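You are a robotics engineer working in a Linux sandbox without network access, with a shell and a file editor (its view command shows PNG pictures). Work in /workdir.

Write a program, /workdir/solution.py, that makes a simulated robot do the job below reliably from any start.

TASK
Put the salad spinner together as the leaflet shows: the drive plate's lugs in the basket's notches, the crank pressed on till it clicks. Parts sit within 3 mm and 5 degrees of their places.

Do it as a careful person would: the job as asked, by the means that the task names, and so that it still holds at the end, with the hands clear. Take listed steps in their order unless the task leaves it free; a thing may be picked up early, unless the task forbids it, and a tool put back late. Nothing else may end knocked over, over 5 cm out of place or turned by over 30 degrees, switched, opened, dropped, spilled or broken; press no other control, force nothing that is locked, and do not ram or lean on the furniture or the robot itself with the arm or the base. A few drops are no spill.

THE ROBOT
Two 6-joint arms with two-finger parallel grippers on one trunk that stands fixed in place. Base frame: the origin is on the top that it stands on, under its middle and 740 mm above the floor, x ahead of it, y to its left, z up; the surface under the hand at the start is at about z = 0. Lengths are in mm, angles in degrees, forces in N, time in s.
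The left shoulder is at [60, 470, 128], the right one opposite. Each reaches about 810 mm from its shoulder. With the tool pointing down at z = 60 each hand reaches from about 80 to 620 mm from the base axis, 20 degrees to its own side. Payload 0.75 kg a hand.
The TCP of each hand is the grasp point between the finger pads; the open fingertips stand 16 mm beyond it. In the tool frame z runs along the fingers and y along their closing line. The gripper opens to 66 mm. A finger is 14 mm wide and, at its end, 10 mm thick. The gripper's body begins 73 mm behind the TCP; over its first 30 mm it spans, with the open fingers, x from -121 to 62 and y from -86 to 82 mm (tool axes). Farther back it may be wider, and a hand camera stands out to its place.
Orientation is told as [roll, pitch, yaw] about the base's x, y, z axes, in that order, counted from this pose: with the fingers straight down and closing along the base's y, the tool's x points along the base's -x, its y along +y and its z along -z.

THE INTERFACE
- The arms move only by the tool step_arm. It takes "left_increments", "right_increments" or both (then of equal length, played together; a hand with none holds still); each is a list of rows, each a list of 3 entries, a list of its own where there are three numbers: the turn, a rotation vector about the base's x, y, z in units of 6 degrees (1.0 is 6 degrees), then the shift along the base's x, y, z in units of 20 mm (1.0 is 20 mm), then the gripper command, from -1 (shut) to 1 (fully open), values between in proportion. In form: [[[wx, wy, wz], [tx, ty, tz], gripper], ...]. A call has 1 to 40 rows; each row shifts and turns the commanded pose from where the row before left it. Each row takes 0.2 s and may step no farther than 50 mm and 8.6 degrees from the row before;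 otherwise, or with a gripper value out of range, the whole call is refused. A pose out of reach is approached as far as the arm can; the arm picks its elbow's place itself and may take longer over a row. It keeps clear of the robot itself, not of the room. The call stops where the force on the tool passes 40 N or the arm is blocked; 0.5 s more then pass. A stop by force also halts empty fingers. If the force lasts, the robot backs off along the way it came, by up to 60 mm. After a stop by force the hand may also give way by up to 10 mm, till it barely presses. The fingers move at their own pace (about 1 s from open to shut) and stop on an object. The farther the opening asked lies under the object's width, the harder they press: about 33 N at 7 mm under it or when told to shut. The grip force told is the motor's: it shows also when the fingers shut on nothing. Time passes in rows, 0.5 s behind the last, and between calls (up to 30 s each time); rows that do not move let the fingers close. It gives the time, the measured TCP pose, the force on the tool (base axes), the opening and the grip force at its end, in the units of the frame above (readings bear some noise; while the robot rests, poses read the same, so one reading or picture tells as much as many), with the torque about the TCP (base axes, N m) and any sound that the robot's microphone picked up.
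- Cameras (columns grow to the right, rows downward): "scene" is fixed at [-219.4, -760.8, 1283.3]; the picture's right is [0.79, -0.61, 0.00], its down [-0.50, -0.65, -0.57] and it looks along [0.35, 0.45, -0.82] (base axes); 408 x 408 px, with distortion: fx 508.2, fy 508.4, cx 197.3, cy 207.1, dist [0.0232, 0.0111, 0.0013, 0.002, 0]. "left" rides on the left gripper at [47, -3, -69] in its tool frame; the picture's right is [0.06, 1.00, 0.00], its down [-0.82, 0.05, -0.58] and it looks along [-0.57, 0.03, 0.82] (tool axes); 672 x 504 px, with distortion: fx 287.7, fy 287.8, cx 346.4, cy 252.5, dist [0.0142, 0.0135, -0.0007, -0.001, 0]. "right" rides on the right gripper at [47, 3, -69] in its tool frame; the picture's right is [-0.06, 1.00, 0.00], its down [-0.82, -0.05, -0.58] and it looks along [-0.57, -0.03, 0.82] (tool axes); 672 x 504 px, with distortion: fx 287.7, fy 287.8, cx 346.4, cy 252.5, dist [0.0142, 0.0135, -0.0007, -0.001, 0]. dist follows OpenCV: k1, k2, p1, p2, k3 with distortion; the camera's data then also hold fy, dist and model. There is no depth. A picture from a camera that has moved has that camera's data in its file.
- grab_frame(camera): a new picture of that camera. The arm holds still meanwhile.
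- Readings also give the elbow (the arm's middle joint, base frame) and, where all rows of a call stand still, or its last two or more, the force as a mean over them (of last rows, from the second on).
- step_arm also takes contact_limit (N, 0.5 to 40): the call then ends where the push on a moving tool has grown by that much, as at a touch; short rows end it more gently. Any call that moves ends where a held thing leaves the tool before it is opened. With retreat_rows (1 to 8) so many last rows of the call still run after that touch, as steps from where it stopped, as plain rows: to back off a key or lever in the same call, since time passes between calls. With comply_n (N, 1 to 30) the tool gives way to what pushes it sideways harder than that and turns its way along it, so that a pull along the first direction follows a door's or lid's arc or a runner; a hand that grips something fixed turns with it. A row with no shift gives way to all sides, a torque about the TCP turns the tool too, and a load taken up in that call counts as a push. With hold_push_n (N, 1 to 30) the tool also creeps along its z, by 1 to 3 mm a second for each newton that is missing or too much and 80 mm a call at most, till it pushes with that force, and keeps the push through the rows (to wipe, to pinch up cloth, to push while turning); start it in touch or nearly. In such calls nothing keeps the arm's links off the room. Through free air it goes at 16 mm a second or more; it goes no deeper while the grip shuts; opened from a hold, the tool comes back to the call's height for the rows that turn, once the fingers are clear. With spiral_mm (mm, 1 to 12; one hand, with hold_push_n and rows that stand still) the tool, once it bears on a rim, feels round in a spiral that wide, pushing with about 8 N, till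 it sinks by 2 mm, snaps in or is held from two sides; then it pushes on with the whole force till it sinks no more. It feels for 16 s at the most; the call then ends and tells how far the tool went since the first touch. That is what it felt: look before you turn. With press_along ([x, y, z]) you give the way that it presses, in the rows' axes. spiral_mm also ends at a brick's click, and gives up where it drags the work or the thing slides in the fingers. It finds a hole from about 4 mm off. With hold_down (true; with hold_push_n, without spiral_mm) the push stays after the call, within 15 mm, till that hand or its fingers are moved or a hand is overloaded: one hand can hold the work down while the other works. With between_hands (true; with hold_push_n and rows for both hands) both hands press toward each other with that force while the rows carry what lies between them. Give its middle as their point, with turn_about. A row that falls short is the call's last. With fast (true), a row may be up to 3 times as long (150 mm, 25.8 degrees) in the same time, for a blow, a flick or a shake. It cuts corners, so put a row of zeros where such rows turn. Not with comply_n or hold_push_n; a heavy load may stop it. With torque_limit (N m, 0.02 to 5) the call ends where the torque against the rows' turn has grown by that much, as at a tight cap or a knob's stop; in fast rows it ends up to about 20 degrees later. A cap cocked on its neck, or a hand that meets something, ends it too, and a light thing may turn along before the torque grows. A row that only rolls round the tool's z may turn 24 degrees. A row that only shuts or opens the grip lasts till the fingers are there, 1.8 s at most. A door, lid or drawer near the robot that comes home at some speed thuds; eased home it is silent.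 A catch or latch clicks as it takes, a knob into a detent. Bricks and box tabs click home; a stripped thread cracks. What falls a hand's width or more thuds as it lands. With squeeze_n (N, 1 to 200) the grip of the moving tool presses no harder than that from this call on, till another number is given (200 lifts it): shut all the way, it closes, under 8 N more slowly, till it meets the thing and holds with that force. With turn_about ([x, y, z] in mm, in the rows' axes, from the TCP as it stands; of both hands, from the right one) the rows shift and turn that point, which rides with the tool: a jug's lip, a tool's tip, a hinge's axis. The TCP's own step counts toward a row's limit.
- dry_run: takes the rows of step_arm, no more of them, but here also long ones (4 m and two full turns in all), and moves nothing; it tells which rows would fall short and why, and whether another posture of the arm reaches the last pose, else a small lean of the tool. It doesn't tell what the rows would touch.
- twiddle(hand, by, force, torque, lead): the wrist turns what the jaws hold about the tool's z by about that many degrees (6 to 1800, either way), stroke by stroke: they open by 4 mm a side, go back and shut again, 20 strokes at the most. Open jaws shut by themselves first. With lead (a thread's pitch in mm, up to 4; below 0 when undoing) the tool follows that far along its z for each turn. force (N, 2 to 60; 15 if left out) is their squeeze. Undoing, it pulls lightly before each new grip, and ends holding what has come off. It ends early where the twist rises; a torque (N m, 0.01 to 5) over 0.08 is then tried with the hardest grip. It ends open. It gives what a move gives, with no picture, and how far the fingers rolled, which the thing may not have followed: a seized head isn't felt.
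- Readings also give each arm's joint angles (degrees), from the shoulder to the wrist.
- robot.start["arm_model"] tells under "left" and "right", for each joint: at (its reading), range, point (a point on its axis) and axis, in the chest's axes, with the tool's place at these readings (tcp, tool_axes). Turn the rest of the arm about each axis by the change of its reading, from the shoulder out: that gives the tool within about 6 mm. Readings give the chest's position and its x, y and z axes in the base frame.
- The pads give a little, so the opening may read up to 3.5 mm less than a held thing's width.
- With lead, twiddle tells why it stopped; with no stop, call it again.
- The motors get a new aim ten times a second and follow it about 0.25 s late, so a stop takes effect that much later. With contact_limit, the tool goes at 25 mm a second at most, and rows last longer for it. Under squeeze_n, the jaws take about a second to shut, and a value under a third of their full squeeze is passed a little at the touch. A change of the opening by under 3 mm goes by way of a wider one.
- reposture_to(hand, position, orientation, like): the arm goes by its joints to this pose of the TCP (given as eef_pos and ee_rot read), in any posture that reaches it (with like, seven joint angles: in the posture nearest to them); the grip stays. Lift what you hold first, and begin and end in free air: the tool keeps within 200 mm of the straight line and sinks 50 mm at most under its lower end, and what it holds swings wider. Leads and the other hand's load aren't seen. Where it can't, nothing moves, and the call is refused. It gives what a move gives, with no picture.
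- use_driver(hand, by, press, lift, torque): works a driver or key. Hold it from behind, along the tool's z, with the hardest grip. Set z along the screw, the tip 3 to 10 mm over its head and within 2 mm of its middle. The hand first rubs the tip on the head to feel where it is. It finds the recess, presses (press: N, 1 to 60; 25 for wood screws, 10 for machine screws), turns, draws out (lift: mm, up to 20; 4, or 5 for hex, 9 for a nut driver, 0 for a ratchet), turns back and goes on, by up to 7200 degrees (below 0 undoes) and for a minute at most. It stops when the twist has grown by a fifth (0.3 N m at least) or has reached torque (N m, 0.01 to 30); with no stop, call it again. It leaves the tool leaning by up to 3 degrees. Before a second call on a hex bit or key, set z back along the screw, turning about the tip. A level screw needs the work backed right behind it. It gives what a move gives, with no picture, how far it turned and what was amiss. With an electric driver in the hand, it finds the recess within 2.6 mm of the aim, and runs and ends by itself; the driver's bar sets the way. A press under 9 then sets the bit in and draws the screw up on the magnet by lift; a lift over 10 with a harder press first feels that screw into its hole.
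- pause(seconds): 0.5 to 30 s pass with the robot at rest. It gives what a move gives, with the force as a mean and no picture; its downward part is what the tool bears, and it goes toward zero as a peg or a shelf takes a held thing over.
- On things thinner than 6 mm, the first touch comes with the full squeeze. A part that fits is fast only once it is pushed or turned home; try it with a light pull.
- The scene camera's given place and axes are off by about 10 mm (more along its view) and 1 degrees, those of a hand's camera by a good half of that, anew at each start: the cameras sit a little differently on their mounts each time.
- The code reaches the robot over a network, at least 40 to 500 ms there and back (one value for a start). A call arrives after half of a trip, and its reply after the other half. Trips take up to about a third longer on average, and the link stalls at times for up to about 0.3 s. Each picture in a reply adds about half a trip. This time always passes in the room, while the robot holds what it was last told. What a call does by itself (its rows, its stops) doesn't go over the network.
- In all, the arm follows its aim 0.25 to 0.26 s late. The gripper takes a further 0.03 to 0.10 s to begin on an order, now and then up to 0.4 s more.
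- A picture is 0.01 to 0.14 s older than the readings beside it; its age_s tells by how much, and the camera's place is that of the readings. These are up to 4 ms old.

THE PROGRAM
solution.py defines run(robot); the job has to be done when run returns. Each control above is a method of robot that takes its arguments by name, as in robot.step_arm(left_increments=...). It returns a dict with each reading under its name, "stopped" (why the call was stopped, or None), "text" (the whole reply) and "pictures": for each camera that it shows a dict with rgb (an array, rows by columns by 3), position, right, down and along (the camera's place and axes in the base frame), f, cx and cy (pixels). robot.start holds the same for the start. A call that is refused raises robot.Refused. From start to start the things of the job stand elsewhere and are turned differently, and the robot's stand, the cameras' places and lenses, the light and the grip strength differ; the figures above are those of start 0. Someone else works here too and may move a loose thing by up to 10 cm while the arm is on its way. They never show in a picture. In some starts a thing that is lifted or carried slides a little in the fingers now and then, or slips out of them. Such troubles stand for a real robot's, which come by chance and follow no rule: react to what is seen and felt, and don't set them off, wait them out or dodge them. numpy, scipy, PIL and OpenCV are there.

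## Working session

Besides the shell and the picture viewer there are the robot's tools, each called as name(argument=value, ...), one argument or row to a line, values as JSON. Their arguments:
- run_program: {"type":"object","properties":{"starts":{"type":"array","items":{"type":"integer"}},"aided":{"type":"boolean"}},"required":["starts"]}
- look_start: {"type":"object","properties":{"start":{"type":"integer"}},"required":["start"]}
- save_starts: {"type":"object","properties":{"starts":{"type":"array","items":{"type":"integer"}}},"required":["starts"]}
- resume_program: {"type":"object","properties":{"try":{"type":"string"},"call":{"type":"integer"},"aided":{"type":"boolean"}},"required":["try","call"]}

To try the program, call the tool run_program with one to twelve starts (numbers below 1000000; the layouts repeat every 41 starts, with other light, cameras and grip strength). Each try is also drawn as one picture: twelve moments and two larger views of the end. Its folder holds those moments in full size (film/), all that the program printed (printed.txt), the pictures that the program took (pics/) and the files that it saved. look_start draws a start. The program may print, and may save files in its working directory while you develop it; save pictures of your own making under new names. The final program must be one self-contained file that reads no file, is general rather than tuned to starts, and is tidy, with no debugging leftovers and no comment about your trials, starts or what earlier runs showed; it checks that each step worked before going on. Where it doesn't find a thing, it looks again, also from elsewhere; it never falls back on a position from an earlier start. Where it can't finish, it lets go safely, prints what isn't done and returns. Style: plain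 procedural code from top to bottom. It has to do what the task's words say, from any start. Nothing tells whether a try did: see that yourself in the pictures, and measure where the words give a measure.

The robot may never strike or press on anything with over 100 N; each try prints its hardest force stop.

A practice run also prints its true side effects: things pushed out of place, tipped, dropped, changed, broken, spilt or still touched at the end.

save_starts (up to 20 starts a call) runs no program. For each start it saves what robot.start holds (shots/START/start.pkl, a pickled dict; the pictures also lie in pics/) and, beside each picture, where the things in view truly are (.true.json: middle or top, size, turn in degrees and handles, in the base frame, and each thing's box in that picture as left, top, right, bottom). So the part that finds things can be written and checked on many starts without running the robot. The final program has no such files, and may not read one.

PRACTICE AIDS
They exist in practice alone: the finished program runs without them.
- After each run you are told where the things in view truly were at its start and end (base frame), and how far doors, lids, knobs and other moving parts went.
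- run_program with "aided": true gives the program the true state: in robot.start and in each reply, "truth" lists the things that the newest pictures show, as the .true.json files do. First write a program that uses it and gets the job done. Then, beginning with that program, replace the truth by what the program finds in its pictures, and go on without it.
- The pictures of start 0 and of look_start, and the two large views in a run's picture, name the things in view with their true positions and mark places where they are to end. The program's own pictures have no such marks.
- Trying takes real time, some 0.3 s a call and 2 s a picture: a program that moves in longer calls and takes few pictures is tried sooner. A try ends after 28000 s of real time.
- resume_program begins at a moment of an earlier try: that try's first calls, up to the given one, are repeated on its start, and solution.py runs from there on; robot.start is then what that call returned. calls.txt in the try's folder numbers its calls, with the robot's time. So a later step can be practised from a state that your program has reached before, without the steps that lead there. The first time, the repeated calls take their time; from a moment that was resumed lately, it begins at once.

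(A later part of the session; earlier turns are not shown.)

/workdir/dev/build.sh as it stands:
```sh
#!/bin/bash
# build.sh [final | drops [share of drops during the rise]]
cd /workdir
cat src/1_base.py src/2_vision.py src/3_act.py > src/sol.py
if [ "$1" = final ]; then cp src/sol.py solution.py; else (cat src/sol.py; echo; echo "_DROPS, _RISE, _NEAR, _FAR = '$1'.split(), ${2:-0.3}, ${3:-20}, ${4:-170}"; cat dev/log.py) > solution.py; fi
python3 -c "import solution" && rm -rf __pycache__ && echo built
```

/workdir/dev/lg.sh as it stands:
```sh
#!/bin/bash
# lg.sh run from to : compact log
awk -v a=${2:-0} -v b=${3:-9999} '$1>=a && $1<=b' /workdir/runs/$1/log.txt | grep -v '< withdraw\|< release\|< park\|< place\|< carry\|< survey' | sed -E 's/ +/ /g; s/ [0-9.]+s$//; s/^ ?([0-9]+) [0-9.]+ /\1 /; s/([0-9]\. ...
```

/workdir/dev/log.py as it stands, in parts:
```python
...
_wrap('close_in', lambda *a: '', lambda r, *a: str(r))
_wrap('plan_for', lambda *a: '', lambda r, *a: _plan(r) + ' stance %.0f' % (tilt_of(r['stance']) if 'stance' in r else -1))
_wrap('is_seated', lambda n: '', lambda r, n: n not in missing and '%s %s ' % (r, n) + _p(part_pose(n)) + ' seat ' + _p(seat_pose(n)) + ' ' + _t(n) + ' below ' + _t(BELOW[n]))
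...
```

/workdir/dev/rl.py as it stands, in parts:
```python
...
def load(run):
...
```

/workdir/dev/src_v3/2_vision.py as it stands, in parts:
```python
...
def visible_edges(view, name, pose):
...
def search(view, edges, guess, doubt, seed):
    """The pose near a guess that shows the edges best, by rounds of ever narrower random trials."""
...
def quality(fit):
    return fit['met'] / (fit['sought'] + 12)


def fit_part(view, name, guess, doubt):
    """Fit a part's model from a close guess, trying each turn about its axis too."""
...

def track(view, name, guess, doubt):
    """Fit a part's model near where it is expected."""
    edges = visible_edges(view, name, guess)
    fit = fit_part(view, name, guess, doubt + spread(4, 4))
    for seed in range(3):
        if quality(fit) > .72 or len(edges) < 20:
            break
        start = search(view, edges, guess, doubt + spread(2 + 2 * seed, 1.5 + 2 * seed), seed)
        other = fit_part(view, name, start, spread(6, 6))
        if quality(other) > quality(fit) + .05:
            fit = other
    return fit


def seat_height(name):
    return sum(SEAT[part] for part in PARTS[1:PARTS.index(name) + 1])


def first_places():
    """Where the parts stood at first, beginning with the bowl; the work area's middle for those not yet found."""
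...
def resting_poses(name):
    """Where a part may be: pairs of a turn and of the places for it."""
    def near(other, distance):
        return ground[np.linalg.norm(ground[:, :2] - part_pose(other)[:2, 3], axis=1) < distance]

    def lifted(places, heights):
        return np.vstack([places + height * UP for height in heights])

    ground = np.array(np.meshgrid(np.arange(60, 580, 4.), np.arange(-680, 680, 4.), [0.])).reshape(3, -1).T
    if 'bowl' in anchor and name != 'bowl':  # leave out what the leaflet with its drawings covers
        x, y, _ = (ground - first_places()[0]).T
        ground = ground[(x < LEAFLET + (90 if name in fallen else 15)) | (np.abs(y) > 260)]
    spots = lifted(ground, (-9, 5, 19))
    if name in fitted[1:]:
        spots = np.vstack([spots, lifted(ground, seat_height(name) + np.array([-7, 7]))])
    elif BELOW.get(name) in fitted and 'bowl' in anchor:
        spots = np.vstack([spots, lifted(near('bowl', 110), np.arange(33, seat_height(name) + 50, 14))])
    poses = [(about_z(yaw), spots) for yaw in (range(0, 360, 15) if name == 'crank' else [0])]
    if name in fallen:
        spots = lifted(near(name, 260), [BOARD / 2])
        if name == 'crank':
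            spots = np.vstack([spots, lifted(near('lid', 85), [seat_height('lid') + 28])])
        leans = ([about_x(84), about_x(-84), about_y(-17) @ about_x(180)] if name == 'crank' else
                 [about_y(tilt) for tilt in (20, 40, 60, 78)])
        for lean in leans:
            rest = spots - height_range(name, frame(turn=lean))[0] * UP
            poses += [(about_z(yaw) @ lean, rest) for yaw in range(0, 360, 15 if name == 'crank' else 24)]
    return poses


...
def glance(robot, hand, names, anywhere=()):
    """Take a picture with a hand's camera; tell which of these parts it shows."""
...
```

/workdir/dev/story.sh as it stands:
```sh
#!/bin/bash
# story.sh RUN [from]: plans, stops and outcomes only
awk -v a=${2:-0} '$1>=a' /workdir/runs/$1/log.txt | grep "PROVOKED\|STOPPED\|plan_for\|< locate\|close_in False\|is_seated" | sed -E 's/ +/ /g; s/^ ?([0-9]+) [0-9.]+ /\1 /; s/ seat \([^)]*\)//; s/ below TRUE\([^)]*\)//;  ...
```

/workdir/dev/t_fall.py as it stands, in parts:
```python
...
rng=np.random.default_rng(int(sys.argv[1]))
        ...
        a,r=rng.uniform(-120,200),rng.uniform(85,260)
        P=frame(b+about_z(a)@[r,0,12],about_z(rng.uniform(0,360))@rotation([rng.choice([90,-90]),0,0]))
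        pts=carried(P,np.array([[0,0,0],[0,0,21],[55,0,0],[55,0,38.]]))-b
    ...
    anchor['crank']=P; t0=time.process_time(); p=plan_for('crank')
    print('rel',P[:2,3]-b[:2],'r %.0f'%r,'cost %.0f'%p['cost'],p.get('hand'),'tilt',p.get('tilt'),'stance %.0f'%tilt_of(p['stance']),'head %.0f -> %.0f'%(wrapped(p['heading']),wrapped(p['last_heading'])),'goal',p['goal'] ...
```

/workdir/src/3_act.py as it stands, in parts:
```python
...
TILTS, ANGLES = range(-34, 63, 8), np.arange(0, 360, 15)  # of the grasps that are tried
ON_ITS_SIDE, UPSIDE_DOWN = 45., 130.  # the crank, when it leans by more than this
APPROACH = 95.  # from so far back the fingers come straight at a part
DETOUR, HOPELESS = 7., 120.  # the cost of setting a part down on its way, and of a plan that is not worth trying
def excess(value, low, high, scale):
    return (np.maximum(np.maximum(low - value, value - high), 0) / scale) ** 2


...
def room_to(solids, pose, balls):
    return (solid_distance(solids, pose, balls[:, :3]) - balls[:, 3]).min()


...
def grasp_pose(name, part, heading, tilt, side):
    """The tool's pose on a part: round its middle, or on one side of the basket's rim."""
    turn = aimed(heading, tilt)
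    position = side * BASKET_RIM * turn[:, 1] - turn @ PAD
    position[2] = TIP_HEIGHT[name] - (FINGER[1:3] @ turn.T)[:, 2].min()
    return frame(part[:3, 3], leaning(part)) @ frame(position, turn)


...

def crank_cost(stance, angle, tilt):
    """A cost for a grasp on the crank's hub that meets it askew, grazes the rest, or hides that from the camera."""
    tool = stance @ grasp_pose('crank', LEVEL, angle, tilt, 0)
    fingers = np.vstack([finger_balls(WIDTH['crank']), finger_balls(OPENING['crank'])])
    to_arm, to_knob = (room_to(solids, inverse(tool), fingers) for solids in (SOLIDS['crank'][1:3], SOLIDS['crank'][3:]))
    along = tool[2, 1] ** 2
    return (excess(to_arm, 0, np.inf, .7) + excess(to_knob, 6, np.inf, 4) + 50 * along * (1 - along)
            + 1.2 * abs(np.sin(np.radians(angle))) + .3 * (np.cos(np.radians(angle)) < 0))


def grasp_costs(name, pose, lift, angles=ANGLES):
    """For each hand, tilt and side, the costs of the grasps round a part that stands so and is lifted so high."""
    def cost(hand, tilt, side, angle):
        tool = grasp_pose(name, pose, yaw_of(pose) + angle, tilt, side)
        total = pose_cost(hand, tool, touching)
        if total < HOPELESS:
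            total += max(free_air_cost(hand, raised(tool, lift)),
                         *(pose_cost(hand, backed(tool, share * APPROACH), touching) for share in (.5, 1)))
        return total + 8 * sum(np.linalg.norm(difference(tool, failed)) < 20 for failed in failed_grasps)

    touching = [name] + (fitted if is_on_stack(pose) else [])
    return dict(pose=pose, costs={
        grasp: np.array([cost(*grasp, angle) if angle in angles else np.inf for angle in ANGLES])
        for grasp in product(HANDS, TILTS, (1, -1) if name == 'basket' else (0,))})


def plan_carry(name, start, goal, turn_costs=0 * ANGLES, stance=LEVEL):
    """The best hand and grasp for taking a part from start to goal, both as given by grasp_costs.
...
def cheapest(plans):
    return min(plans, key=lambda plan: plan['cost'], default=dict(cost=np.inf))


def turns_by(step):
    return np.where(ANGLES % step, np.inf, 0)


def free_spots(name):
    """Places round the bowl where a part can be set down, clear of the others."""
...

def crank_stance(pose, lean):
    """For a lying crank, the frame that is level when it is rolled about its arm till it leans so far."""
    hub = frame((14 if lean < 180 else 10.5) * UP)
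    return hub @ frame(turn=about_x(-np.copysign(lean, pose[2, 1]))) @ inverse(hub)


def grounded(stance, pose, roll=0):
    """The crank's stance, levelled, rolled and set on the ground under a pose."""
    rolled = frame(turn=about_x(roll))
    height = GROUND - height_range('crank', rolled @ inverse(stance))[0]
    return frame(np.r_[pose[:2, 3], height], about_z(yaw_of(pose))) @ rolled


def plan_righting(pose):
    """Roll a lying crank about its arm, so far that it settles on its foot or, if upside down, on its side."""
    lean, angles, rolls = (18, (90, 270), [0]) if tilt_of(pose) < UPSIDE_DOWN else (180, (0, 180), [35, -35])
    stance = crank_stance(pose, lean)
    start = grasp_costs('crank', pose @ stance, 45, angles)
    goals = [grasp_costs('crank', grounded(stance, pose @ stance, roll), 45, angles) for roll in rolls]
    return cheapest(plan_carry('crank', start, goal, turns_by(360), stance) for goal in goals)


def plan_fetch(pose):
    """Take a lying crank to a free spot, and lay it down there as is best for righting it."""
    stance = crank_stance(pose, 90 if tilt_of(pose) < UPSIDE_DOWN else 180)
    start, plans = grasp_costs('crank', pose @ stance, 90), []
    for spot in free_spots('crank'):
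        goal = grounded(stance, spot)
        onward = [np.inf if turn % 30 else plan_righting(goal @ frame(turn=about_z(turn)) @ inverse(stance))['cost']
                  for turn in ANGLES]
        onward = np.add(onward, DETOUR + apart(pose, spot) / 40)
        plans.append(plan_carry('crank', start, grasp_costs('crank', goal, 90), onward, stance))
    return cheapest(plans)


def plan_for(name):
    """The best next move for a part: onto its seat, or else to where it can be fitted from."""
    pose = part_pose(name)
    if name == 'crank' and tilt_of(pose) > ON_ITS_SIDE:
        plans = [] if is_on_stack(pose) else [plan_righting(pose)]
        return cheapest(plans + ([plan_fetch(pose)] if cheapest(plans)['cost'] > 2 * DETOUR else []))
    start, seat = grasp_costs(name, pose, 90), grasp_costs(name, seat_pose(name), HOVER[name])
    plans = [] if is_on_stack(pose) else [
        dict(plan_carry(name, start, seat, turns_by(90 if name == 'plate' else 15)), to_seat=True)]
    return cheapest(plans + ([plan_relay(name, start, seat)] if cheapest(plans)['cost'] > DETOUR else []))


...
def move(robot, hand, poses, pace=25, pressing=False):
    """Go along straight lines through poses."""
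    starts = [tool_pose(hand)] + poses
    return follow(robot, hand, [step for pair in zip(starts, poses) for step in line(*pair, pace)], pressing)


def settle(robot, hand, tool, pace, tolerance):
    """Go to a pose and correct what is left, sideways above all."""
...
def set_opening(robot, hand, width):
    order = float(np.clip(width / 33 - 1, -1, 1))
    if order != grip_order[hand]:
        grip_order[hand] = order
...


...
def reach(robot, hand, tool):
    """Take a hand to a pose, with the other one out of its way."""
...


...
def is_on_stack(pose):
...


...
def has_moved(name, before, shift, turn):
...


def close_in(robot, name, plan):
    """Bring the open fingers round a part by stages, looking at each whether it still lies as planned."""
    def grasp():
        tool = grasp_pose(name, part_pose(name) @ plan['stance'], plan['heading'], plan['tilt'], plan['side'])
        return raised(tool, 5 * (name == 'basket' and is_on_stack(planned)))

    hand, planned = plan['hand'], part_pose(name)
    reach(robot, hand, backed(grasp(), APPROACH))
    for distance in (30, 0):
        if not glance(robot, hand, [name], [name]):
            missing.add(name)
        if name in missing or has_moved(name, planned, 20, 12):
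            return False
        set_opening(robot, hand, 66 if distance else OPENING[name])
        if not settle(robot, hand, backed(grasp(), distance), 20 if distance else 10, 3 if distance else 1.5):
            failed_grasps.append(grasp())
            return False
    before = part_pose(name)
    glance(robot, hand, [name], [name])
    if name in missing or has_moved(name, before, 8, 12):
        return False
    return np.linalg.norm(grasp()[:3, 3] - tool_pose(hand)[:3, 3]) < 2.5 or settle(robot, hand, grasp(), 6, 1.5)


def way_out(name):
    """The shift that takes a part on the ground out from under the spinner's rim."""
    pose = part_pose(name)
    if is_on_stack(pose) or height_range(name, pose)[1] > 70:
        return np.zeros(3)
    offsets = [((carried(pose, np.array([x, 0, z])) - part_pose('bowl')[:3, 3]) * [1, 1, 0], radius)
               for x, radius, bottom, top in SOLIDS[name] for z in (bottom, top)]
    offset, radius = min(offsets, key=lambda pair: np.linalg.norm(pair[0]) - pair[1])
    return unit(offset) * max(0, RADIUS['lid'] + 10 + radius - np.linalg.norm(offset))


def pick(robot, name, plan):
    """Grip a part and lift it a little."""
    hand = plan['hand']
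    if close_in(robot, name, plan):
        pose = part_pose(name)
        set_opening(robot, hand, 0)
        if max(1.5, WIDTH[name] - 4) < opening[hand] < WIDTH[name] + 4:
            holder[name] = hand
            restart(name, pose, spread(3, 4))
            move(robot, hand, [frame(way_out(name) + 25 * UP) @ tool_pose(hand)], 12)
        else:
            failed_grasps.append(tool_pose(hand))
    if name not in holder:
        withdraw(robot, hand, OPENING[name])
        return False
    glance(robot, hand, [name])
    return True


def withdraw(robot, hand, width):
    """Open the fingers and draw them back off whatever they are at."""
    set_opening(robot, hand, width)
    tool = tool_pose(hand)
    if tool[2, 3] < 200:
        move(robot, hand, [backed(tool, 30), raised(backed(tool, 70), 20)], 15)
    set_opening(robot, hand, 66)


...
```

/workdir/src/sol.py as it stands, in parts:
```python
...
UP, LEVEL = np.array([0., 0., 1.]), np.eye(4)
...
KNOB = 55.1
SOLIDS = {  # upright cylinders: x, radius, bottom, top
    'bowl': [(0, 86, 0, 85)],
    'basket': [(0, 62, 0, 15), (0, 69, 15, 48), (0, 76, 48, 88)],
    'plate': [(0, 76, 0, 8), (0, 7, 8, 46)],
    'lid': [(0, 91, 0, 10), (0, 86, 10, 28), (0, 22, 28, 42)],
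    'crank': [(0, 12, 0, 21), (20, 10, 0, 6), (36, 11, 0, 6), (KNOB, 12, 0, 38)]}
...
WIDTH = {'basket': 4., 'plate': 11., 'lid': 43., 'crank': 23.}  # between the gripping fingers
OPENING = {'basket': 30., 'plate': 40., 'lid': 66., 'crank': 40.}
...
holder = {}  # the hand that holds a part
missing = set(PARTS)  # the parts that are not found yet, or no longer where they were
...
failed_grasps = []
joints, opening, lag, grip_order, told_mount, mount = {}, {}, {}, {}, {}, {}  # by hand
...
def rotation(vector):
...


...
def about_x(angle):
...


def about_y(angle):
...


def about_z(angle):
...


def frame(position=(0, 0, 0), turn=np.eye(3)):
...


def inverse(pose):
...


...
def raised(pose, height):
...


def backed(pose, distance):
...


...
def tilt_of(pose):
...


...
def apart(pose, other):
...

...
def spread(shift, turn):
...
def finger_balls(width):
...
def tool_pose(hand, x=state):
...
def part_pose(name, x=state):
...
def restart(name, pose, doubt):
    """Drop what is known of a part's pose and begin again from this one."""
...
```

```bash
cd /workdir; python3 - <<'E'
p='src/3_act.py'; s=open(p).read()
a=s.index("def crank_cost("); b=s.index("def grasp_costs(")
s=s[:a]+'''def crank_cost(stance, angle, tilt):
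    """A cost for a grasp that meets the crank's hub or knob askew, grazes the rest, or hides that from the camera."""
    tool, by_knob = stance @ grasp_pose('crank', LEVEL, angle, tilt, 0), stance[0, 3] > 0
    fingers = np.vstack([finger_balls(WIDTH['crank']), finger_balls(OPENING['crank'])])
    hub, *arm, knob = SOLIDS['crank']
    endwise = tool[2, 1] ** 2
    return (excess(room_to(arm, inverse(tool), fingers), 0, np.inf, .7)
            + excess(room_to([hub if by_knob else knob], inverse(tool), fingers), 6, np.inf, 4)
            + 50 * endwise * (1 - endwise) + 200 * endwise * by_knob
            + 1.2 * abs(np.sin(np.radians(angle))) + .3 * (np.cos(np.radians(angle)) < 0))


'''+s[b:]
a=s.index("def crank_stance("); b=s.index("def grounded(")
s=s[:a]+'''def crank_stances(pose, lean):
    """Frames under a lying crank's hub and knob that are level when it is rolled about its arm to this lean."""
    roll = about_x(-np.copysign(lean, pose[2, 1]))
    return [frame(grip, roll) @ frame(-14 * UP) for grip in ([0, 0, 14 if lean < 180 else 7], [KNOB, 0, 22])]


'''+s[b:]
a=s.index("def plan_righting("); b=s.index("def plan_for(")
s=s[:a]+'''def plan_righting(pose):
    """Roll a lying crank about its arm, so far that it settles on its foot or, if upside down, on its side."""
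    lean, angles, rolls = (18, (90, 270), [0]) if tilt_of(pose) < UPSIDE_DOWN else (180, (0, 180), [35, -35])
    plans = []
    for stance in crank_stances(pose, lean):
        start = grasp_costs('crank', pose @ stance, 45, angles)
        goals = [grasp_costs('crank', grounded(stance, pose @ stance, roll), 45, angles) for roll in rolls]
        plans += [plan_carry('crank', start, goal, turns_by(360), stance) for goal in goals]
    return cheapest(plans)


def plan_fetch(pose):
    """Take a lying crank to another spot, and lay it down there as is best for righting it."""
    spots, plans = sorted(free_spots('crank'), key=lambda spot: apart(spot, pose)), []
    for stance in crank_stances(pose, 90 if tilt_of(pose) < UPSIDE_DOWN else 180):
        start = grasp_costs('crank', pose @ stance, 90)
        for spot in [spot for spot in spots if apart(spot, start['pose']) > 40][:3]:
            goal = grounded(stance, spot)
            onward = [np.inf if turn % 45 else plan_righting(goal @ frame(turn=about_z(turn)) @ inverse(stance))['cost']
                      for turn in ANGLES]
            onward = np.add(onward, DETOUR + apart(pose, spot) / 40)
            plans.append(plan_carry('crank', start, grasp_costs('crank', goal, 90), onward, stance))
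    return cheapest(plans)


'''+s[b:]
s=s.replace("if cheapest(plans)['cost'] > 2 * DETOUR else","if cheapest(plans)['cost'] > 3 * DETOUR else")
a=s.index("def close_in("); b=s.index("def way_out(")
s=s[:a]+'''def planned_grasp(name, plan):
    tool = grasp_pose(name, part_pose(name) @ plan['stance'], plan['heading'], plan['tilt'], plan['side'])
    return raised(tool, 5 * (name == 'basket' and is_on_stack(part_pose(name))))


def close_in(robot, name, plan):
    """Bring the open fingers round a part by stages, looking at each whether it still lies as planned."""
    hand, planned = plan['hand'], part_pose(name)
    reach(robot, hand, backed(planned_grasp(name, plan), APPROACH))
    for distance, width, pace, tolerance in ((30, 66, 20, 3), (0, OPENING[name], 10, 1.5)):
        if not glance(robot, hand, [name], [name]):
            missing.add(name)
        if name in missing or has_moved(name, planned, 20, 12):
            return False
        set_opening(robot, hand, width)
        if not settle(robot, hand, backed(planned_grasp(name, plan), distance), pace, tolerance):
            return False
    before = part_pose(name)
    glance(robot, hand, [name], [name])
    if name in missing or has_moved(name, before, 8, 12):
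        return False
    grasp = planned_grasp(name, plan)
    return np.linalg.norm(grasp[:3, 3] - tool_pose(hand)[:3, 3]) < 2.5 or settle(robot, hand, grasp, 6, 1.5)


'''+s[b:]
old=s[s.index("def pick("):s.index("def withdraw(")]
new='''def pick(robot, name, plan):
    """Grip a part and lift it a little."""
    hand, grasp = plan['hand'], planned_grasp(name, plan)
    if close_in(robot, name, plan):
        pose = part_pose(name)
        set_opening(robot, hand, 0)
        if max(1.5, WIDTH[name] - 4) < opening[hand] < WIDTH[name] + 4:
            holder[name] = hand
            restart(name, pose, spread(3, 4))
            move(robot, hand, [frame(way_out(name) + 25 * UP) @ tool_pose(hand)], 12)
    if name not in holder:
        failed_grasps.append(grasp)
        withdraw(robot, hand, OPENING[name])
        return False
    glance(robot, hand, [name])
    return True


'''
s=s.replace(old,new)
open(p,'w').write(s)
p='src/2_vision.py'; s=open(p).read()
s=s.replace("[about_x(84), about_x(-84), ","[about_x(90), about_x(-90), ")
old=s[s.index("def track("):s.index("def seat_height(")]
new='''def track(view, name, guess, doubt):
    """Fit a part's model near where it is expected: freely, then held to the guess, then by a wider search."""
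    edges = visible_edges(view, name, guess)
    fit = fit_part(view, name, guess, doubt + spread(4, 4))
    if quality(fit) < .72:
        held = fit_part(view, name, guess, doubt + spread(2, 1.2))
        if quality(held) > quality(fit) - .06:
            fit = held
    for seed in range(3):
        if quality(fit) > .72 or len(edges) < 20:
            break
        start = search(view, edges, guess, doubt + spread(2 + 2 * seed, 1.5 + 2 * seed), seed)
        other = fit_part(view, name, start, spread(6, 6))
        if quality(other) > quality(fit) + .05:
            fit = other
    return fit


'''
s=s.replace(old,new)
open(p,'w').write(s)
p='dev/t_fall.py'; s=open(p).read()
s=s.replace("rotation([rng.choice([90,-90]),0,0]))","[about_x(90),about_x(-90),about_y(-17)@about_x(180)][k%3])\n        P[2,3]=12 if k%3<2 else 22")
s=s.replace("'stance %.0f'%tilt_of(p['stance'])","'stance %.0f %s'%(tilt_of(p['stance']),'knob' if p['stance'][0,3]>0 else 'hub'),'tilt0 %.0f'%tilt_of(P)").replace("'goal',p['goal'][:3,3]-b,","'goal',p['goal'][:3,3]-b,'t%.0f'%tilt_of(p['goal']),")
open(p,'w').write(s)
p='dev/log.py'; s=open(p).read()
s=s.replace("' stance %.0f' % (tilt_of(r['stance']) if 'stance' in r else -1))","(' stance %.0f %s' % (tilt_of(r['stance']), 'knob' * int(r['stance'][0, 3] > 0)) if 'stance' in r else ''))")
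open(p,'w').write(s)
E
dev/build.sh "crank crank crank" 0.6 90 170; (timeout 560 python3 dev/t_fall.py 1 12 > /tmp/f1.txt 2>&1 & timeout 560 python3 dev/t_fall.py 2 12 > /tmp/f2.txt 2>&1; wait); cat /tmp/f1.txt /tmp/f2.txt
```

```text
built
rel [  69.7 -241.1] r 251 cost 24 right tilt 14 stance 90 hub tilt0 90 head 112 -> 90 goal [   0. -200.    4.] t0 45s
rel [-128.1   90.1] r 157 cost 28 left tilt 14 stance 90 knob tilt0 90 head -72 -> 0 goal [  0. 200.   4.] t0 35s
rel [ 87.5 112.8] r 143 cost 17 left tilt 14 stance 180 hub tilt0 163 head -76 -> -76 goal [ 88.9 106.8  26.8] t35 1s
rel [98.2 46. ] r 108 cost 39 left tilt -26 stance 90 knob tilt0 90 head 55 -> 0 goal [  0. 200.   4.] t0 35s
rel [-67.3 116. ] r 134 cost 28 left tilt 14 stance 90 knob tilt0 90 head -95 -> 0 goal [  0. 200.   4.] t0 39s
rel [-209.9  -28.5] r 212 cost 18 left tilt 6 stance 180 hub tilt0 163 head -135 -> -60 goal [-100.   173.2   23. ] t0 68s
rel [ 40.2 217.2] r 221 cost 27 left tilt -2 stance 90 hub tilt0 90 head 41 -> -45 goal [  0. 280.   4.] t0 39s
rel [ -52.9 -169.4] r 178 cost 24 right tilt 6 stance 90 hub tilt0 90 head -15 -> 45 goal [   0. -200.    4.] t0 43s
rel [-168.    86.2] r 189 cost 9 left tilt 22 stance 180 knob tilt0 163 head -86 -> -86 goal [-172.   149.2   14.5] t35 1s
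rel [127.5 119. ] r 174 cost 28 left tilt 14 stance 90 hub tilt0 90 head -89 -> -45 goal [-100.   173.2    4. ] t0 38s
rel [-33.5 220.2] r 223 cost 23 left tilt 6 stance 90 hub tilt0 90 head -111 -> -45 goal [  0. 200.   4.] t0 41s
rel [ 51.5 -84.9] r 99 cost 19 right tilt -26 stance 180 knob tilt0 163 head -52 -> -52 goal [  90.3 -134.8   14.5] t35 1s
rel [-78.1  64.2] r 101 cost 35 left tilt 22 stance 90 hub tilt0 90 head -54 -> 0 goal [  0. 200.   4.] t0 43s
rel [ -1.2 183.4] r 183 cost 27 left tilt -10 stance 90 hub tilt0 90 head 54 -> -45 goal [  0. 280.   4.] t0 39s
rel [-22.9 151.8] r 154 cost 7 left tilt 38 stance 180 hub tilt0 163 head -113 -> -113 goal [-20.5 157.5  26.8] t35 1s
rel [174.7 166. ] r 241 cost 29 left tilt 14 stance 90 hub tilt0 90 head -81 -> -45 goal [  0. 280.   4.] t0 36s
rel [   7.2 -120.1] r 120 cost 29 right tilt 22 stance 90 knob tilt0 90 head 48 -> 0 goal [   0. -200.    4.] t0 49s
rel [-174.2   93.6] r 198 cost 4 left tilt 30 stance 180 hub tilt0 163 head -34 -> -34 goal [-179.3   97.    26.8] t35 1s
rel [-147.6   66.1] r 162 cost 29 left tilt 14 stance 90 hub tilt0 90 head -39 -> -45 goal [-100.   173.2    4. ] t0 41s
rel [-141.7   97.8] r 172 cost 29 left tilt 22 stance 90 hub tilt0 90 head -96 -> -75 goal [  0. 200.   4.] t0 40s
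rel [ 64.8 -79.5] r 103 cost 26 right tilt 30 stance 180 knob tilt0 163 head 149 -> 45 goal [   0. -200.    8.] t0 71s
rel [-89.8 127.9] r 156 cost 26 left tilt 14 stance 90 knob tilt0 90 head -19 -> 0 goal [  0. 200.   4.] t0 40s
rel [ 30.2 100.3] r 105 cost 32 left tilt 22 stance 90 knob tilt0 90 head -83 -> 0 goal [  0. 200.   4.] t0 38s
rel [   5.2 -163.8] r 164 cost 12 right tilt -10 stance 180 hub tilt0 163 head -4 -> -4 goal [  -0.9 -163.3   26.8] t35 1s
```

run_program(
  starts=[33,34,35,36,37],
  aided=true,
)

```text
start 33: the program ran to its end; ended at 638 s after 298 calls; force stops 0; side effects: none; picture: runs/029_start33/film.png
truly, at the start (base frame, mm): spinner bowl middle [300.0, 10.0, 43.0], turned -90.0 degrees; spinner basket middle [291.0, 215.0, 52.0], turned 9.0 degrees; drive plate middle [305.0, -189.0, 31.0], turned -104.0 degrees; spinner lid middle [257.0, -395.0, 29.0], turned -96.0 degrees; spinner crank middle [301.0, 395.0, 27.0], turned 84.0 degrees; blue cutting board middle [307.0, -300.0, 4.0], turned -94.0 degrees; cream cutting board middle [333.0, 279.0, 4.0], turned -91.0 degrees; salad spinner leaflet middle [591.0, -7.0, 133.0], turned -97.0 degrees
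truly, at the end (base frame, mm): spinner bowl middle [300.0, 10.0, 43.0], turned -90.0 degrees; spinner basket middle [301.0, 11.0, 51.0], turned 17.0 degrees; spinner lid middle [302.0, 11.0, 99.0], turned -91.0 degrees; spinner crank middle [321.0, -8.0, 140.0], turned -134.0 degrees; blue cutting board middle [307.0, -300.0, 4.0], turned -94.0 degrees; cream cutting board middle [333.0, 279.0, 4.0], turned -91.0 degrees; grater housing middle [370.0, -610.0, 76.0], turned -90.0 degrees; grater crank middle [256.0, -595.0, 12.0], turned 162.0 degrees
The basket is in place.
The plate is in place.
The lid is in place.
The crank has slipped out of the fingers.
The crank has slipped out of the fingers.
The crank has slipped out of the fingers.
The crank is in place.

start 34: the program ran to its end; ended at 504 s after 238 calls; force stops 0; side effects: none; picture: runs/029_start34/film.png
truly, at the start (base frame, mm): spinner bowl middle [300.0, 110.0, 43.0], turned -90.0 degrees; spinner basket middle [315.0, 335.0, 52.0], turned -14.0 degrees; drive plate middle [254.0, -94.0, 31.0], turned -104.0 degrees; spinner lid middle [249.0, -297.0, 29.0], turned -94.0 degrees; spinner crank middle [208.0, 494.0, 27.0], turned 147.0 degrees; blue cutting board middle [256.0, -204.0, 4.0], turned -94.0 degrees; cream cutting board middle [305.0, 377.0, 4.0], turned -89.0 degrees; salad spinner leaflet middle [559.0, 184.0, 133.0], turned -86.0 degrees
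truly, at the end (base frame, mm): spinner bowl middle [300.0, 110.0, 43.0], turned -90.0 degrees; spinner basket middle [301.0, 110.0, 51.0], turned -15.0 degrees; spinner lid middle [300.0, 111.0, 99.0], turned -47.0 degrees; spinner crank middle [277.0, 125.0, 140.0], turned 58.0 degrees; grater housing middle [370.0, -510.0, 76.0], turned -90.0 degrees; cream cutting board middle [305.0, 377.0, 4.0], turned -89.0 degrees; grater crank middle [256.0, -495.0, 12.0], turned 162.0 degrees; blue cutting board middle [256.0, -204.0, 4.0], turned -94.0 degrees; salad spinner leaflet middle [559.0, 184.0, 133.0], turned -86.0 degrees; cheese grater leaflet middle [594.0, -640.0, 133.0], turned -90.0 degrees; cheddar cube middle [360.0, -755.0, 24.0], turned -82.0 degrees
The basket is in place.
The plate is in place.
The lid is in place.
The crank has slipped out of the fingers.
The crank has slipped out of the fingers.
The crank has slipped out of the fingers.
The crank is in place.

start 35: the program ran to its end; ended at 683 s after 306 calls; force stops 0; side effects: none; picture: runs/029_start35/film.png
truly, at the start (base frame, mm): spinner bowl middle [250.0, 60.0, 43.0], turned -90.0 degrees; spinner basket middle [220.0, 272.0, 52.0], turned -147.0 degrees; drive plate middle [215.0, -154.0, 31.0], turned 169.0 degrees; spinner lid middle [234.0, -380.0, 29.0], turned -13.0 degrees; spinner crank middle [243.0, 459.0, 27.0], turned 54.0 degrees; grater housing middle [320.0, -560.0, 76.0], turned -90.0 degrees; salad spinner leaflet middle [503.0, 148.0, 133.0], turned -91.0 degrees; cream cutting board middle [248.0, 329.0, 4.0], turned -95.0 degrees; grater crank middle [206.0, -545.0, 12.0], turned 162.0 degrees; cheese grater leaflet middle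 [544.0, -690.0, 133.0], turned -90.0 degrees; blue cutting board middle [276.0, -242.0, 4.0], turned -91.0 degrees
truly, at the end (base frame, mm): spinner bowl middle [247.0, 61.0, 43.0], turned -88.0 degrees; spinner basket middle [247.0, 62.0, 51.0], turned -151.0 degrees; spinner lid middle [246.0, 62.0, 99.0], turned -8.0 degrees; spinner crank middle [240.0, 88.0, 140.0], turned 14.0 degrees; grater housing middle [320.0, -560.0, 76.0], turned -90.0 degrees; cream cutting board middle [248.0, 329.0, 4.0], turned -95.0 degrees; grater crank middle [206.0, -545.0, 12.0], turned 162.0 degrees; blue cutting board middle [276.0, -242.0, 4.0], turned -91.0 degrees; salad spinner leaflet middle [503.0, 148.0, 133.0], turned -91.0 degrees; cheese grater leaflet middle [544.0, -690.0, 133.0], turned -90.0 degrees
The basket is in place.
The plate is in place.
The lid is in place.
The crank has slipped out of the fingers.
The crank has slipped out of the fingers.
The crank has slipped out of the fingers.
The crank is in place.

start 36: the program ran to its end; ended at 515 s after 272 calls; force stops 0; side effects: none; picture: runs/029_start36/film.png
truly, at the start (base frame, mm): spinner bowl middle [288.0, 20.0, 43.0], turned -87.0 degrees; spinner basket middle [276.0, 232.0, 52.0], turned -108.0 degrees; drive plate middle [313.0, -179.0, 31.0], turned -92.0 degrees; spinner lid middle [317.0, -419.0, 29.0], turned 30.0 degrees; spinner crank middle [384.0, 419.0, 27.0], turned 9.0 degrees; cream cutting board middle [319.0, 288.0, 4.0], turned -86.0 degrees; blue cutting board middle [274.0, -301.0, 4.0], turned -85.0 degrees; salad spinner leaflet middle [566.0, -69.0, 133.0], turned -91.0 degrees
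truly, at the end (base frame, mm): spinner bowl middle [288.0, 20.0, 43.0], turned -87.0 degrees; spinner basket middle [288.0, 21.0, 51.0], turned -103.0 degrees; spinner lid middle [287.0, 21.0, 99.0], turned 36.0 degrees; spinner crank middle [288.0, -5.0, 140.0], turned -178.0 degrees; blue cutting board middle [274.0, -301.0, 4.0], turned -85.0 degrees; cream cutting board middle [319.0, 290.0, 4.0], turned -86.0 degrees; grater housing middle [370.0, -610.0, 76.0], turned -90.0 degrees; grater crank middle [256.0, -595.0, 12.0], turned 162.0 degrees
The basket is in place.
The plate is in place.
The lid is in place.
The crank has slipped out of the fingers.
The crank has slipped out of the fingers.
The crank has slipped out of the fingers.
The crank is in place.

start 37: the program ran to its end; ended at 899 s after 407 calls; force stops 0; side effects: none; picture: runs/029_start37/film.png
truly, at the start (base frame, mm): spinner bowl middle [285.0, 59.0, 43.0], turned -90.0 degrees; spinner basket middle [250.0, 256.0, 52.0], turned 89.0 degrees; drive plate middle [258.0, -178.0, 31.0], turned -88.0 degrees; spinner lid middle [310.0, -403.0, 27.0], turned 90.0 degrees; spinner crank middle [298.0, 419.0, 27.0], turned 103.0 degrees; blue cutting board middle [260.0, -245.0, 4.0], turned -90.0 degrees; cream cutting board middle [272.0, 337.0, 4.0], turned -84.0 degrees; salad spinner leaflet middle [556.0, 22.0, 133.0], turned -77.0 degrees
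truly, at the end (base frame, mm): spinner bowl middle [286.0, 59.0, 43.0], turned -90.0 degrees; spinner basket middle [286.0, 60.0, 51.0], turned 92.0 degrees; spinner lid middle [286.0, 58.0, 99.0], turned 98.0 degrees; spinner crank middle [271.0, 82.0, 140.0], turned 32.0 degrees; grater housing middle [320.0, -560.0, 76.0], turned -90.0 degrees; cream cutting board middle [272.0, 337.0, 4.0], turned -84.0 degrees; grater crank middle [206.0, -545.0, 12.0], turned 162.0 degrees; blue cutting board middle [260.0, -245.0, 4.0], turned -90.0 degrees; cheese grater leaflet middle [544.0, -690.0, 133.0], turned -90.0 degrees
The basket has slipped out of the fingers.
The basket is in place.
The plate has slipped out of the fingers.
The plate has slipped out of the fingers.
The plate is in place.
The lid is in place.
The crank has slipped out of the fingers.
The crank has slipped out of the fingers.
The crank has slipped out of the fingers.
The crank has slipped out of the fingers.
The crank has slipped out of the fingers.
The crank is in place.
```

```bash
cd /workdir; cp -r src dev/src_v4; python3 dev/chk.py 029; cat > dev/st2.sh <<'E'
#!/bin/bash
dev/story.sh $1 ${2:-0} | grep -v "locate" | awk '/^[0-9]+ (False|True)/{printf "\n%s", $0; next} {sub(/^[0-9]+ /,""); gsub(/hand=|heading=|last_|goal |y0 t0.0|cost=|tilt=|PROVOKED | y[-0-9.]* t0.0/,""); sub(/^\. .*STOPPED.*left the tool.*/,"slip"); printf " | %s", substr($0,1,80)}' | sed 's/False crank //; s/False //'; echo
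E
chmod +x dev/st2.sh; for r in 33 35 37; do echo == $r; dev/st2.sh 029_start$r 130 | cut -c1-170; done
```

```text
029_start33 OK off [1, 1, 2, 1] | b 1 p 0 l 1 c 2 | attempts 15 locate 3 alignF 1 closeF 0 watchF 0 down 4 stop 3 reach 0 chi>15 5 
029_start34 OK off [1, 1, 1, 0] | b 0 p 1 l 0 c 1 | attempts 12 locate 3 alignF 1 closeF 1 watchF 0 down 0 stop 3 reach 0 chi>15 0 
029_start35 OK off [1, 1, 1, 0] | b 0 p 1 l 4 c 1 | attempts 15 locate 4 alignF 2 closeF 1 watchF 0 down 3 stop 3 reach 1 chi>15 3 
029_start36 OK off [1, 2, 1, 2] | b 1 p 0 l 1 c 0 | attempts 13 locate 3 alignF 1 closeF 0 watchF 0 down 2 stop 3 reach 0 chi>15 1 
029_start37 OK off [1, 0, 1, 0] | b 2 p 0 l 2 c 2 | attempts 21 locate 9 alignF 2 closeF 0 watchF 0 down 5 stop 5 reach 0 chi>15 8 
== 33

150 (325.1 155.9 20.1 y91.5 t89.6) TRUE(326 168 8 y57 t90) | 17.1 left -34 361.3 361.3 (315.7 210.8 16.6) stance 18 knob
171 (323.8 155.1 10.1 y89.4 t3.5) TRUE(322 156 8 y0 t0) | 0.8 left 22 284.4 286.7 to_seat=1 (304 10.7 120.1) stance 0 | DROP crank | slip
191 (329.4 118.2 8.3 y76.8 t1.7) TRUE(326 119 8 y-13 t0) | 2.2 left 22 256.8 271.7 to_seat=1 (304 10.6 120.2) stance 0 | DROP crank | slip
210 (314.7 118.8 20 y36.3 t89.8) TRUE(310 127 8 y-31 t90) | 28.4 left 6 304 225 (302.4 209.2 4) stance 90 knob
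230 (246.8 231.6 19.3 y-42.4 t87.8) TRUE(250 221 8 y-78 t90) | 12 left 38 47.2 47.2 (247.3 232.3 9) stance 18
252 (246.2 227.3 8.3 y-44.1 t1.3) TRUE(243 227 8 y-135 t0) | 0 left 14 -44.1 316.7 to_seat=1 (304.2 10.7 120.2) stance 0
290 True crank (304.2 10.1 120.4 y-44.6 t1.5) TRUE(301 11 121 y-134 t0)
== 35

141 True lid (244.6 64.4 75.9 y-0.6 t0.1) TRUE(246 62 78 y-8 t0)
141 (258.7 439.8 -2.6 y144.8 t4.4) TRUE(265 443 8 y54 t0) | 2.4 left 6 324.8 329.4 to_seat=1 (244.7 64.3 119.4) stance 0 | DROP crank | slip
160 (285.9 233.2 4.8 y159.5 t1.8) TRUE(290 234 8 y68 t0) | 0.8 left 14 324.5 329.4 to_seat=1 (244.7 64.4 119.5) stance 0 | < close_in False
176 (259.7 314.9 9.1 y131.4 t2.2) TRUE(266 313 8 y41 t0) | 0.3 left 14 311.4 314.4 to_seat=1 (244.5 64.5 119.4) stance 0 | DROP crank | slip
195 (373.1 210.7 13.1 y-178.6 t88.8) TRUE(351 257 -2 y-175 t92) | 29.1 left 22 354.7 270 (247 262.6 4) stance 90
219 (230.3 263.3 19.7 y88.8 t90.4) TRUE(232 275 8 y-57 t90) | 14 left 38 359 359 (231 263.2 9) stance 18
241 (226.9 264 8.2 y89.3 t1.0) TRUE(231 262 8 y0 t0) | 0.5 left 14 269.3 269.4 to_seat=1 (244.7 64.4 119.6) stance 0 | DROP crank | slip
266 (243.8 150.2 5.1 y93.3 t1.4) TRUE(247 151 8 y2 t0) | 23.8 left 38 273.3 284.4 to_seat=1 (244.6 64.6 119.6) stance 0
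298 True crank (244.1 62.6 120.3 y104.7 t0.4) TRUE(247 61 121 y14 t0)
== 37

131 True plate (280.9 61.3 90.4 y1.7 t0.1) TRUE(286 59 90 y-88 t0)
131 lid (305.2 -401 5.8 y1.1 t4.1) TRUE(310 -403 -3 y90 t4) | 0.4 right 22 31.1 46.7 to_seat=1 (280.9 61.2 77.9) stance 0
160 True lid (282.8 59.6 76.6 y16.8 t0.0) TRUE(286 58 78 y98 t0)
160 (320.5 427.8 7.1 y-167.7 t0.6) TRUE(325 425 8 y103 t0) | 0.5 left 14 12.3 331.8 to_seat=1 (282.9 59.6 120.1) stance 0 | DROP crank | slip
182 (200.8 210.6 22.9 y-41.1 t104.1) TRUE(243 174 -3 y82 t102) | 29.3 left 22 -35.7 315 (282.1 341.3 4) stance 90
202 (293.3 351.4 17.7 y-45.6 t87.8) TRUE(307 344 8 y170 t90) | 13 left 38 224.5 224.5 (326 306.2 16.6) stance 18 knob
220 (290.2 351.6 19.2 y-57.9 t87.0) TRUE(301 343 8 y161 t90) | 14.4 left -26 33.2 33.2 (289.3 351.3 9) stance 18
241 (290.4 355.8 8.7 y-52.2 t2.0) TRUE(294 354 8 y-142 t0) | 0 left 14 -52.2 301.8 to_seat=1 (283.4 59.6 120.2) stance 0
259 (292.7 356.6 6.4 y-50.4 t1.8) TRUE(295 354 8 y-141 t0) | 0.6 left 14 -20.4 331.8 to_seat=1 (283.4 59.7 120.2) stance 0 | DROP crank | slip
281 (219.6 123.1 21.5 y-160.1 t164.7) TRUE(266 162 -17 y134 t164) | 29.2 left 30 269.2 0 (282.3 261.2 8) stance 180 knob
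301 (325.9 220.2 34.7 y-36.2 t166.5) TRUE(290 258 -9 y-134 t164) | 3.2 left 22 315.4 315.4 (322.1 223.4 26.8 y135.4 t35.0) stance 180
326 (339.1 228.1 17.6 y116.6 t87.4) TRUE(340 238 8 y80 t90) | 17.9 left -34 386.2 386.2 (307.7 274 16.6) stance 18 knob
347 (338 224.8 6.1 y115.8 t7.0) TRUE(342 226 8 y23 t0) | 0.3 left 14 295.8 301.8 to_seat=1 (283.2 60 120.3) stance 0 | DROP crank | slip
367 (365.5 207 4.9 y128.9 t1.2) TRUE(367 207 8 y39 t0) | 0.6 left 14 293.9 286.8 to_seat=1 (283.1 59.9 120.4) stance 0
399 True crank (282.6 60.7 120.1 y122.4 t0.4) TRUE(286 59 121 y32 t0)
```

```bash
cd /workdir; dev/lg.sh 029_start35 72 141 | grep -v "attempt\|park" | cut -c1-175 | tail -n 75 | grep -v '^[0-9]* \. left' | head -80; python3 - <<'E'
import pickle
c=pickle.load(open('runs/029_start35/calls.pkl','rb'))[0]
for i,(k,kw,r) in enumerate(c):
    if 'out of reach' in r.get('text',''): print(i,[l for l in r['text'].splitlines() if 'reach' in l])
E
```

```text
96 . right 11 [245.6 60.1 192.2] F [ -6.8 -20.1 -8.1] gap 42.8 
97 . right 3 [249.1 58.8 194.7] F [-0.7 -2. 0.3] gap 42.8 
98 . right 3 [249.2 58.8 194.5] F [-1.8 -1.9 0.4] gap 42.8 ['right hand out of reach, approached as far as the arm can']
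98 < align False cpu 0.0
98 put_back lid
98 set_down lid
98 carry lid
99 . right 14 [ 156.4 -113.1 196.2] F [ 3.2 14.5 2.3] gap 42.8 
100 SEE right lid track 0.75/154 miss [ 0.1 0.9 -0.4 0.9 -0. 0.8] chi 1 (150.1 -110.7 147.1 y0.5 t0.0) TRUE(149 -113 147 y-6 t0)
101 . right 14 [ 151.1 -117.7 61.7] F [1.2 0.1 3.9] gap 42.8 
101 release lid
102 . right 3 [ 151. -117.9 61.4] F [1. 0. 4.3] gap 42.8 
103 . right 1 [ 150.9 -117.5 60.7] F [-0.4 2.4 4.1] gap 65.6 
104 . right 8 [ 152.1 -120.6 148.5] F [ 0.4 2.7 -7.4] gap 65.6 
104 < set_down None cpu 0.3
104 < put_back None cpu 0.3
105 SEE left lid track 0.93/262 miss [ 4.5 -5.5 -9.3 -0.7 -3.5 -1.7] chi 11 (149.6 -118.6 4.2 y0.6 t3.3) TRUE(147 -119 0 y-6 t4)
106 SEE right lid track 0.94/211 miss [-1.3 2.6 0.5 0.2 0. -3.7] chi 4 (148.8 -117.2 4.8 y0.6 t3.3) TRUE(147 -119 0 y-6 t4)
106 < is_seated False lid (148.8 -117.2 4.8 y0.6 t3.3) seat (243.9 64.4 77.4 y29.4 t0.0) TRUE(147 -119 0 y-6 t4) below TRUE(247 61 90 y-151 t0) cpu 0.0
106 < plan_for PLAN cost=0.2 hand=right tilt=22.0 side=0.0 heading=60.6 last_heading=59.4 to_seat=1.0 goal (243.9 64.4 77.4 y29.4 t0.0) stance 0 cpu 5.6
106 watch lid
108 SEE left plate track 0.90/111 miss [ 0.1 -1.4 -0.8 0.1 -0.1 0.7] chi 8 (243.8 64.4 89.8 y29.5 t0.2) TRUE(247 61 90 y-151 t0)
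108 < watch True cpu 0.4
108 pick lid
109 . right 13 [ 125.2 -151.7 142.4] F [ 1.3 10.8 0.7] gap 65.6 
110 SEE right lid track 0.95/245 miss [-0.2 1. -0.4 -0. -0.1 -1.1] chi 2 (148.7 -116.8 4.7 y0.6 t3.3) TRUE(147 -119 0 y-6 t4)
111 . right 6 [ 143.2 -130.4 82. ] F [-1.3 0.5 6.1] gap 65.6 
112 SEE right lid track 0.89/195 miss [-0.5 0.7 0.1 0. -0.1 0.5] chi 2 (148.5 -116.6 4.7 y0.6 t3.4) TRUE(147 -119 0 y-6 t4)
113 . right 5 [ 145.7 -116.3 57.4] F [-3.8 -8.8 2.5] gap 65.6 
114 . right 3 [ 148.8 -119.6 54.6] F [-1.1 2. 4.9] gap 65.6 
115 . right 3 [ 147.1 -119.9 53. ] F [ 1.6 9.8 -2.3] gap 65.6 
116 SEE right lid track 0.85/182 miss [-0.4 0.1 0.1 0.1 -0.1 -0.3] chi 1 (148.3 -116.6 4.6 y0.6 t3.4) TRUE(147 -119 0 y-6 t4)
117 . right 3 [ 147.4 -117. 56.5] F [ 1. -1.8 -6.5] gap 65.6 
118 . right 3 [ 146.9 -118.4 54.9] F [ 1.3 7.1 -4.7] gap 65.6 
118 < close_in True cpu 0.7
119 . right 1 [ 147.1 -118.6 55.2] F [1. 5. 0.] gap 43.0 
120 . right 5 [ 147.9 -120.1 76.9] F [ 1.2 1.4 -9.4] gap 43.0 
121 SEE right lid track 0.87/152 miss [ 0.2 0. 0. 0.3 -0.3 -0.8] chi 0 (148.4 -118.9 26.5 y0.6 t3.6) TRUE(147 -121 20 y-6 t4)
121 < pick True cpu 1.0
121 place lid
121 carry lid 201 147.3
122 . right 12 [ 157. -114.8 198. ] F [ 0.2 1.8 -8.2] gap 43.0 
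123 SEE right lid track 0.83/154 miss [-0. 0. -0. 0. -0. 0.9] chi 0 (151.7 -110.7 148.3 y3.6 t0.3) TRUE(152 -112 148 y-3 t1)
124 SEE left lid track 0.65/25 miss [-0.7 -1.4 -1.4 -0.4 0. -0.9] chi 2 (151.3 -111.0 147.6 y3.7 t0.5) TRUE(152 -112 148 y-3 t1)
124 SEE left plate track 0.90/111 miss [ 0.9 -0.7 -0.7 0.1 -0.2 0.7] chi 6 (243.7 64.4 89.6 y29.6 t0.2) TRUE(247 61 90 y-151 t0)
124 align lid 70.0 3
125 . right 10 [246.5 57.2 191.9] F [ -6.2 -17. -6.3] gap 43.0 
126 . right 3 [248.6 59.3 196. ] F [ -5.5 -17.8 -7.3] gap 43.0 
127 SEE right lid track 0.84/153 miss [-0. -0.1 0.1 0. 0. 4.5] chi 0 (244.7 64.2 146.3 y-1.0 t0.1) TRUE(246 61 146 y-8 t0)
128 SEE left lid track 0.90/222 miss [ 0.7 -1.6 -1.8 0.1 -0.3 0.1] chi 4 (244.7 63.7 145.2 y-1.0 t0.1) TRUE(246 61 147 y-8 t0)
128 SEE left plate track 0.66/26 miss [-0.2 0.4 0.3 0.5 -0.1 0.6] chi 2 (243.7 64.6 89.7 y29.7 t0.2) TRUE(247 61 90 y-151 t0)
129 SEE left lid track 0.90/218 miss [ 0.8 -0.7 -0.5 0.1 -0.1 0. ] chi 1 (245.0 63.5 145.1 y-0.9 t0.1) TRUE(247 62 147 y-8 t0)
129 < align True cpu 1.4
129 align lid 42.0 1.1
130 . right 4 [246.5 61.2 169. ] F [1.9 3.1 3.6] gap 43.0 
131 . right 3 [248.2 59.9 173.4] F [-3.1 -7. -7.1] gap 43.0 
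132 . right 3 [246.4 60.8 168.9] F [ 4.2 11. 2.8] gap 43.0 
133 SEE right lid track 0.84/153 miss [ 0. 0.1 0.1 -0.1 0.2 2.3] chi 0 (243.3 65.0 118.5 y-0.8 t0.1) TRUE(245 63 119 y-8 t0)
134 SEE left lid track 0.91/211 miss [ 0.2 -0.9 -1.1 0.1 -0.2 0.1] chi 2 (243.1 64.7 117.8 y-0.8 t0.2) TRUE(244 63 119 y-8 t0)
134 < align True cpu 0.6
134 lower lid
135 . right 7 [247.6 58.9 143. ] F [0.3 1.3 3.1] gap 43.0 
136 . right 7 [247.1 60.7 127.3] F [2. 1.9 5.4] gap 43.0 
136 < lower None cpu 0.0
136 release lid
137 . right 3 [247.2 60.7 127.2] F [-0.7 -6.3 0.8] gap 43.0 
138 . right 1 [246.6 60.9 127.1] F [-2. -8.3 -1.1] gap 65.9 
139 . right 9 [235.7 41.9 207.1] F [ 0.5 0.7 -6.3] gap 65.9 
140 SEE left lid track 0.91/272 miss [ 0.7 -1.4 -0.9 -0.1 0.1 -0.3] chi 0 (244.8 64.1 75.6 y-0.6 t0.3) TRUE(246 62 78 y-8 t0)
141 SEE right lid track 0.92/215 miss [-0.2 0.5 0.7 -0.2 0.2 -3.3] chi 1 (244.6 64.4 75.9 y-0.6 t0.1) TRUE(246 62 78 y-8 t0)
141 < is_seated True lid (244.6 64.4 75.9 y-0.6 t0.1) seat (243.8 64.6 77.2 y29.7 t0.0) TRUE(246 62 78 y-8 t0) below TRUE(247 61 90 y-151 t0) cpu 0.0
141 < is_seated False crank (258.7 439.8 -2.6 y144.8 t4.4) seat (244.7 64.3 119.4 y-0.6 t0.0) TRUE(265 443 8 y54 t0) below TRUE(246 62 78 y-8 t0) cpu 0.0
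141 < plan_for PLAN cost=2.4 hand=left tilt=6.0 side=0.0 heading=324.8 last_heading=329.4 to_seat=1.0 goal (244.7 64.3 119.4 y-0.6 t0.0) stance 0 cpu 4.2
141 watch crank
98 ['right hand out of reach, approached as far as the arm can: row 1 (row 1: the arm is stretched; short by 6.0 mm and 1.0 degrees)']
```

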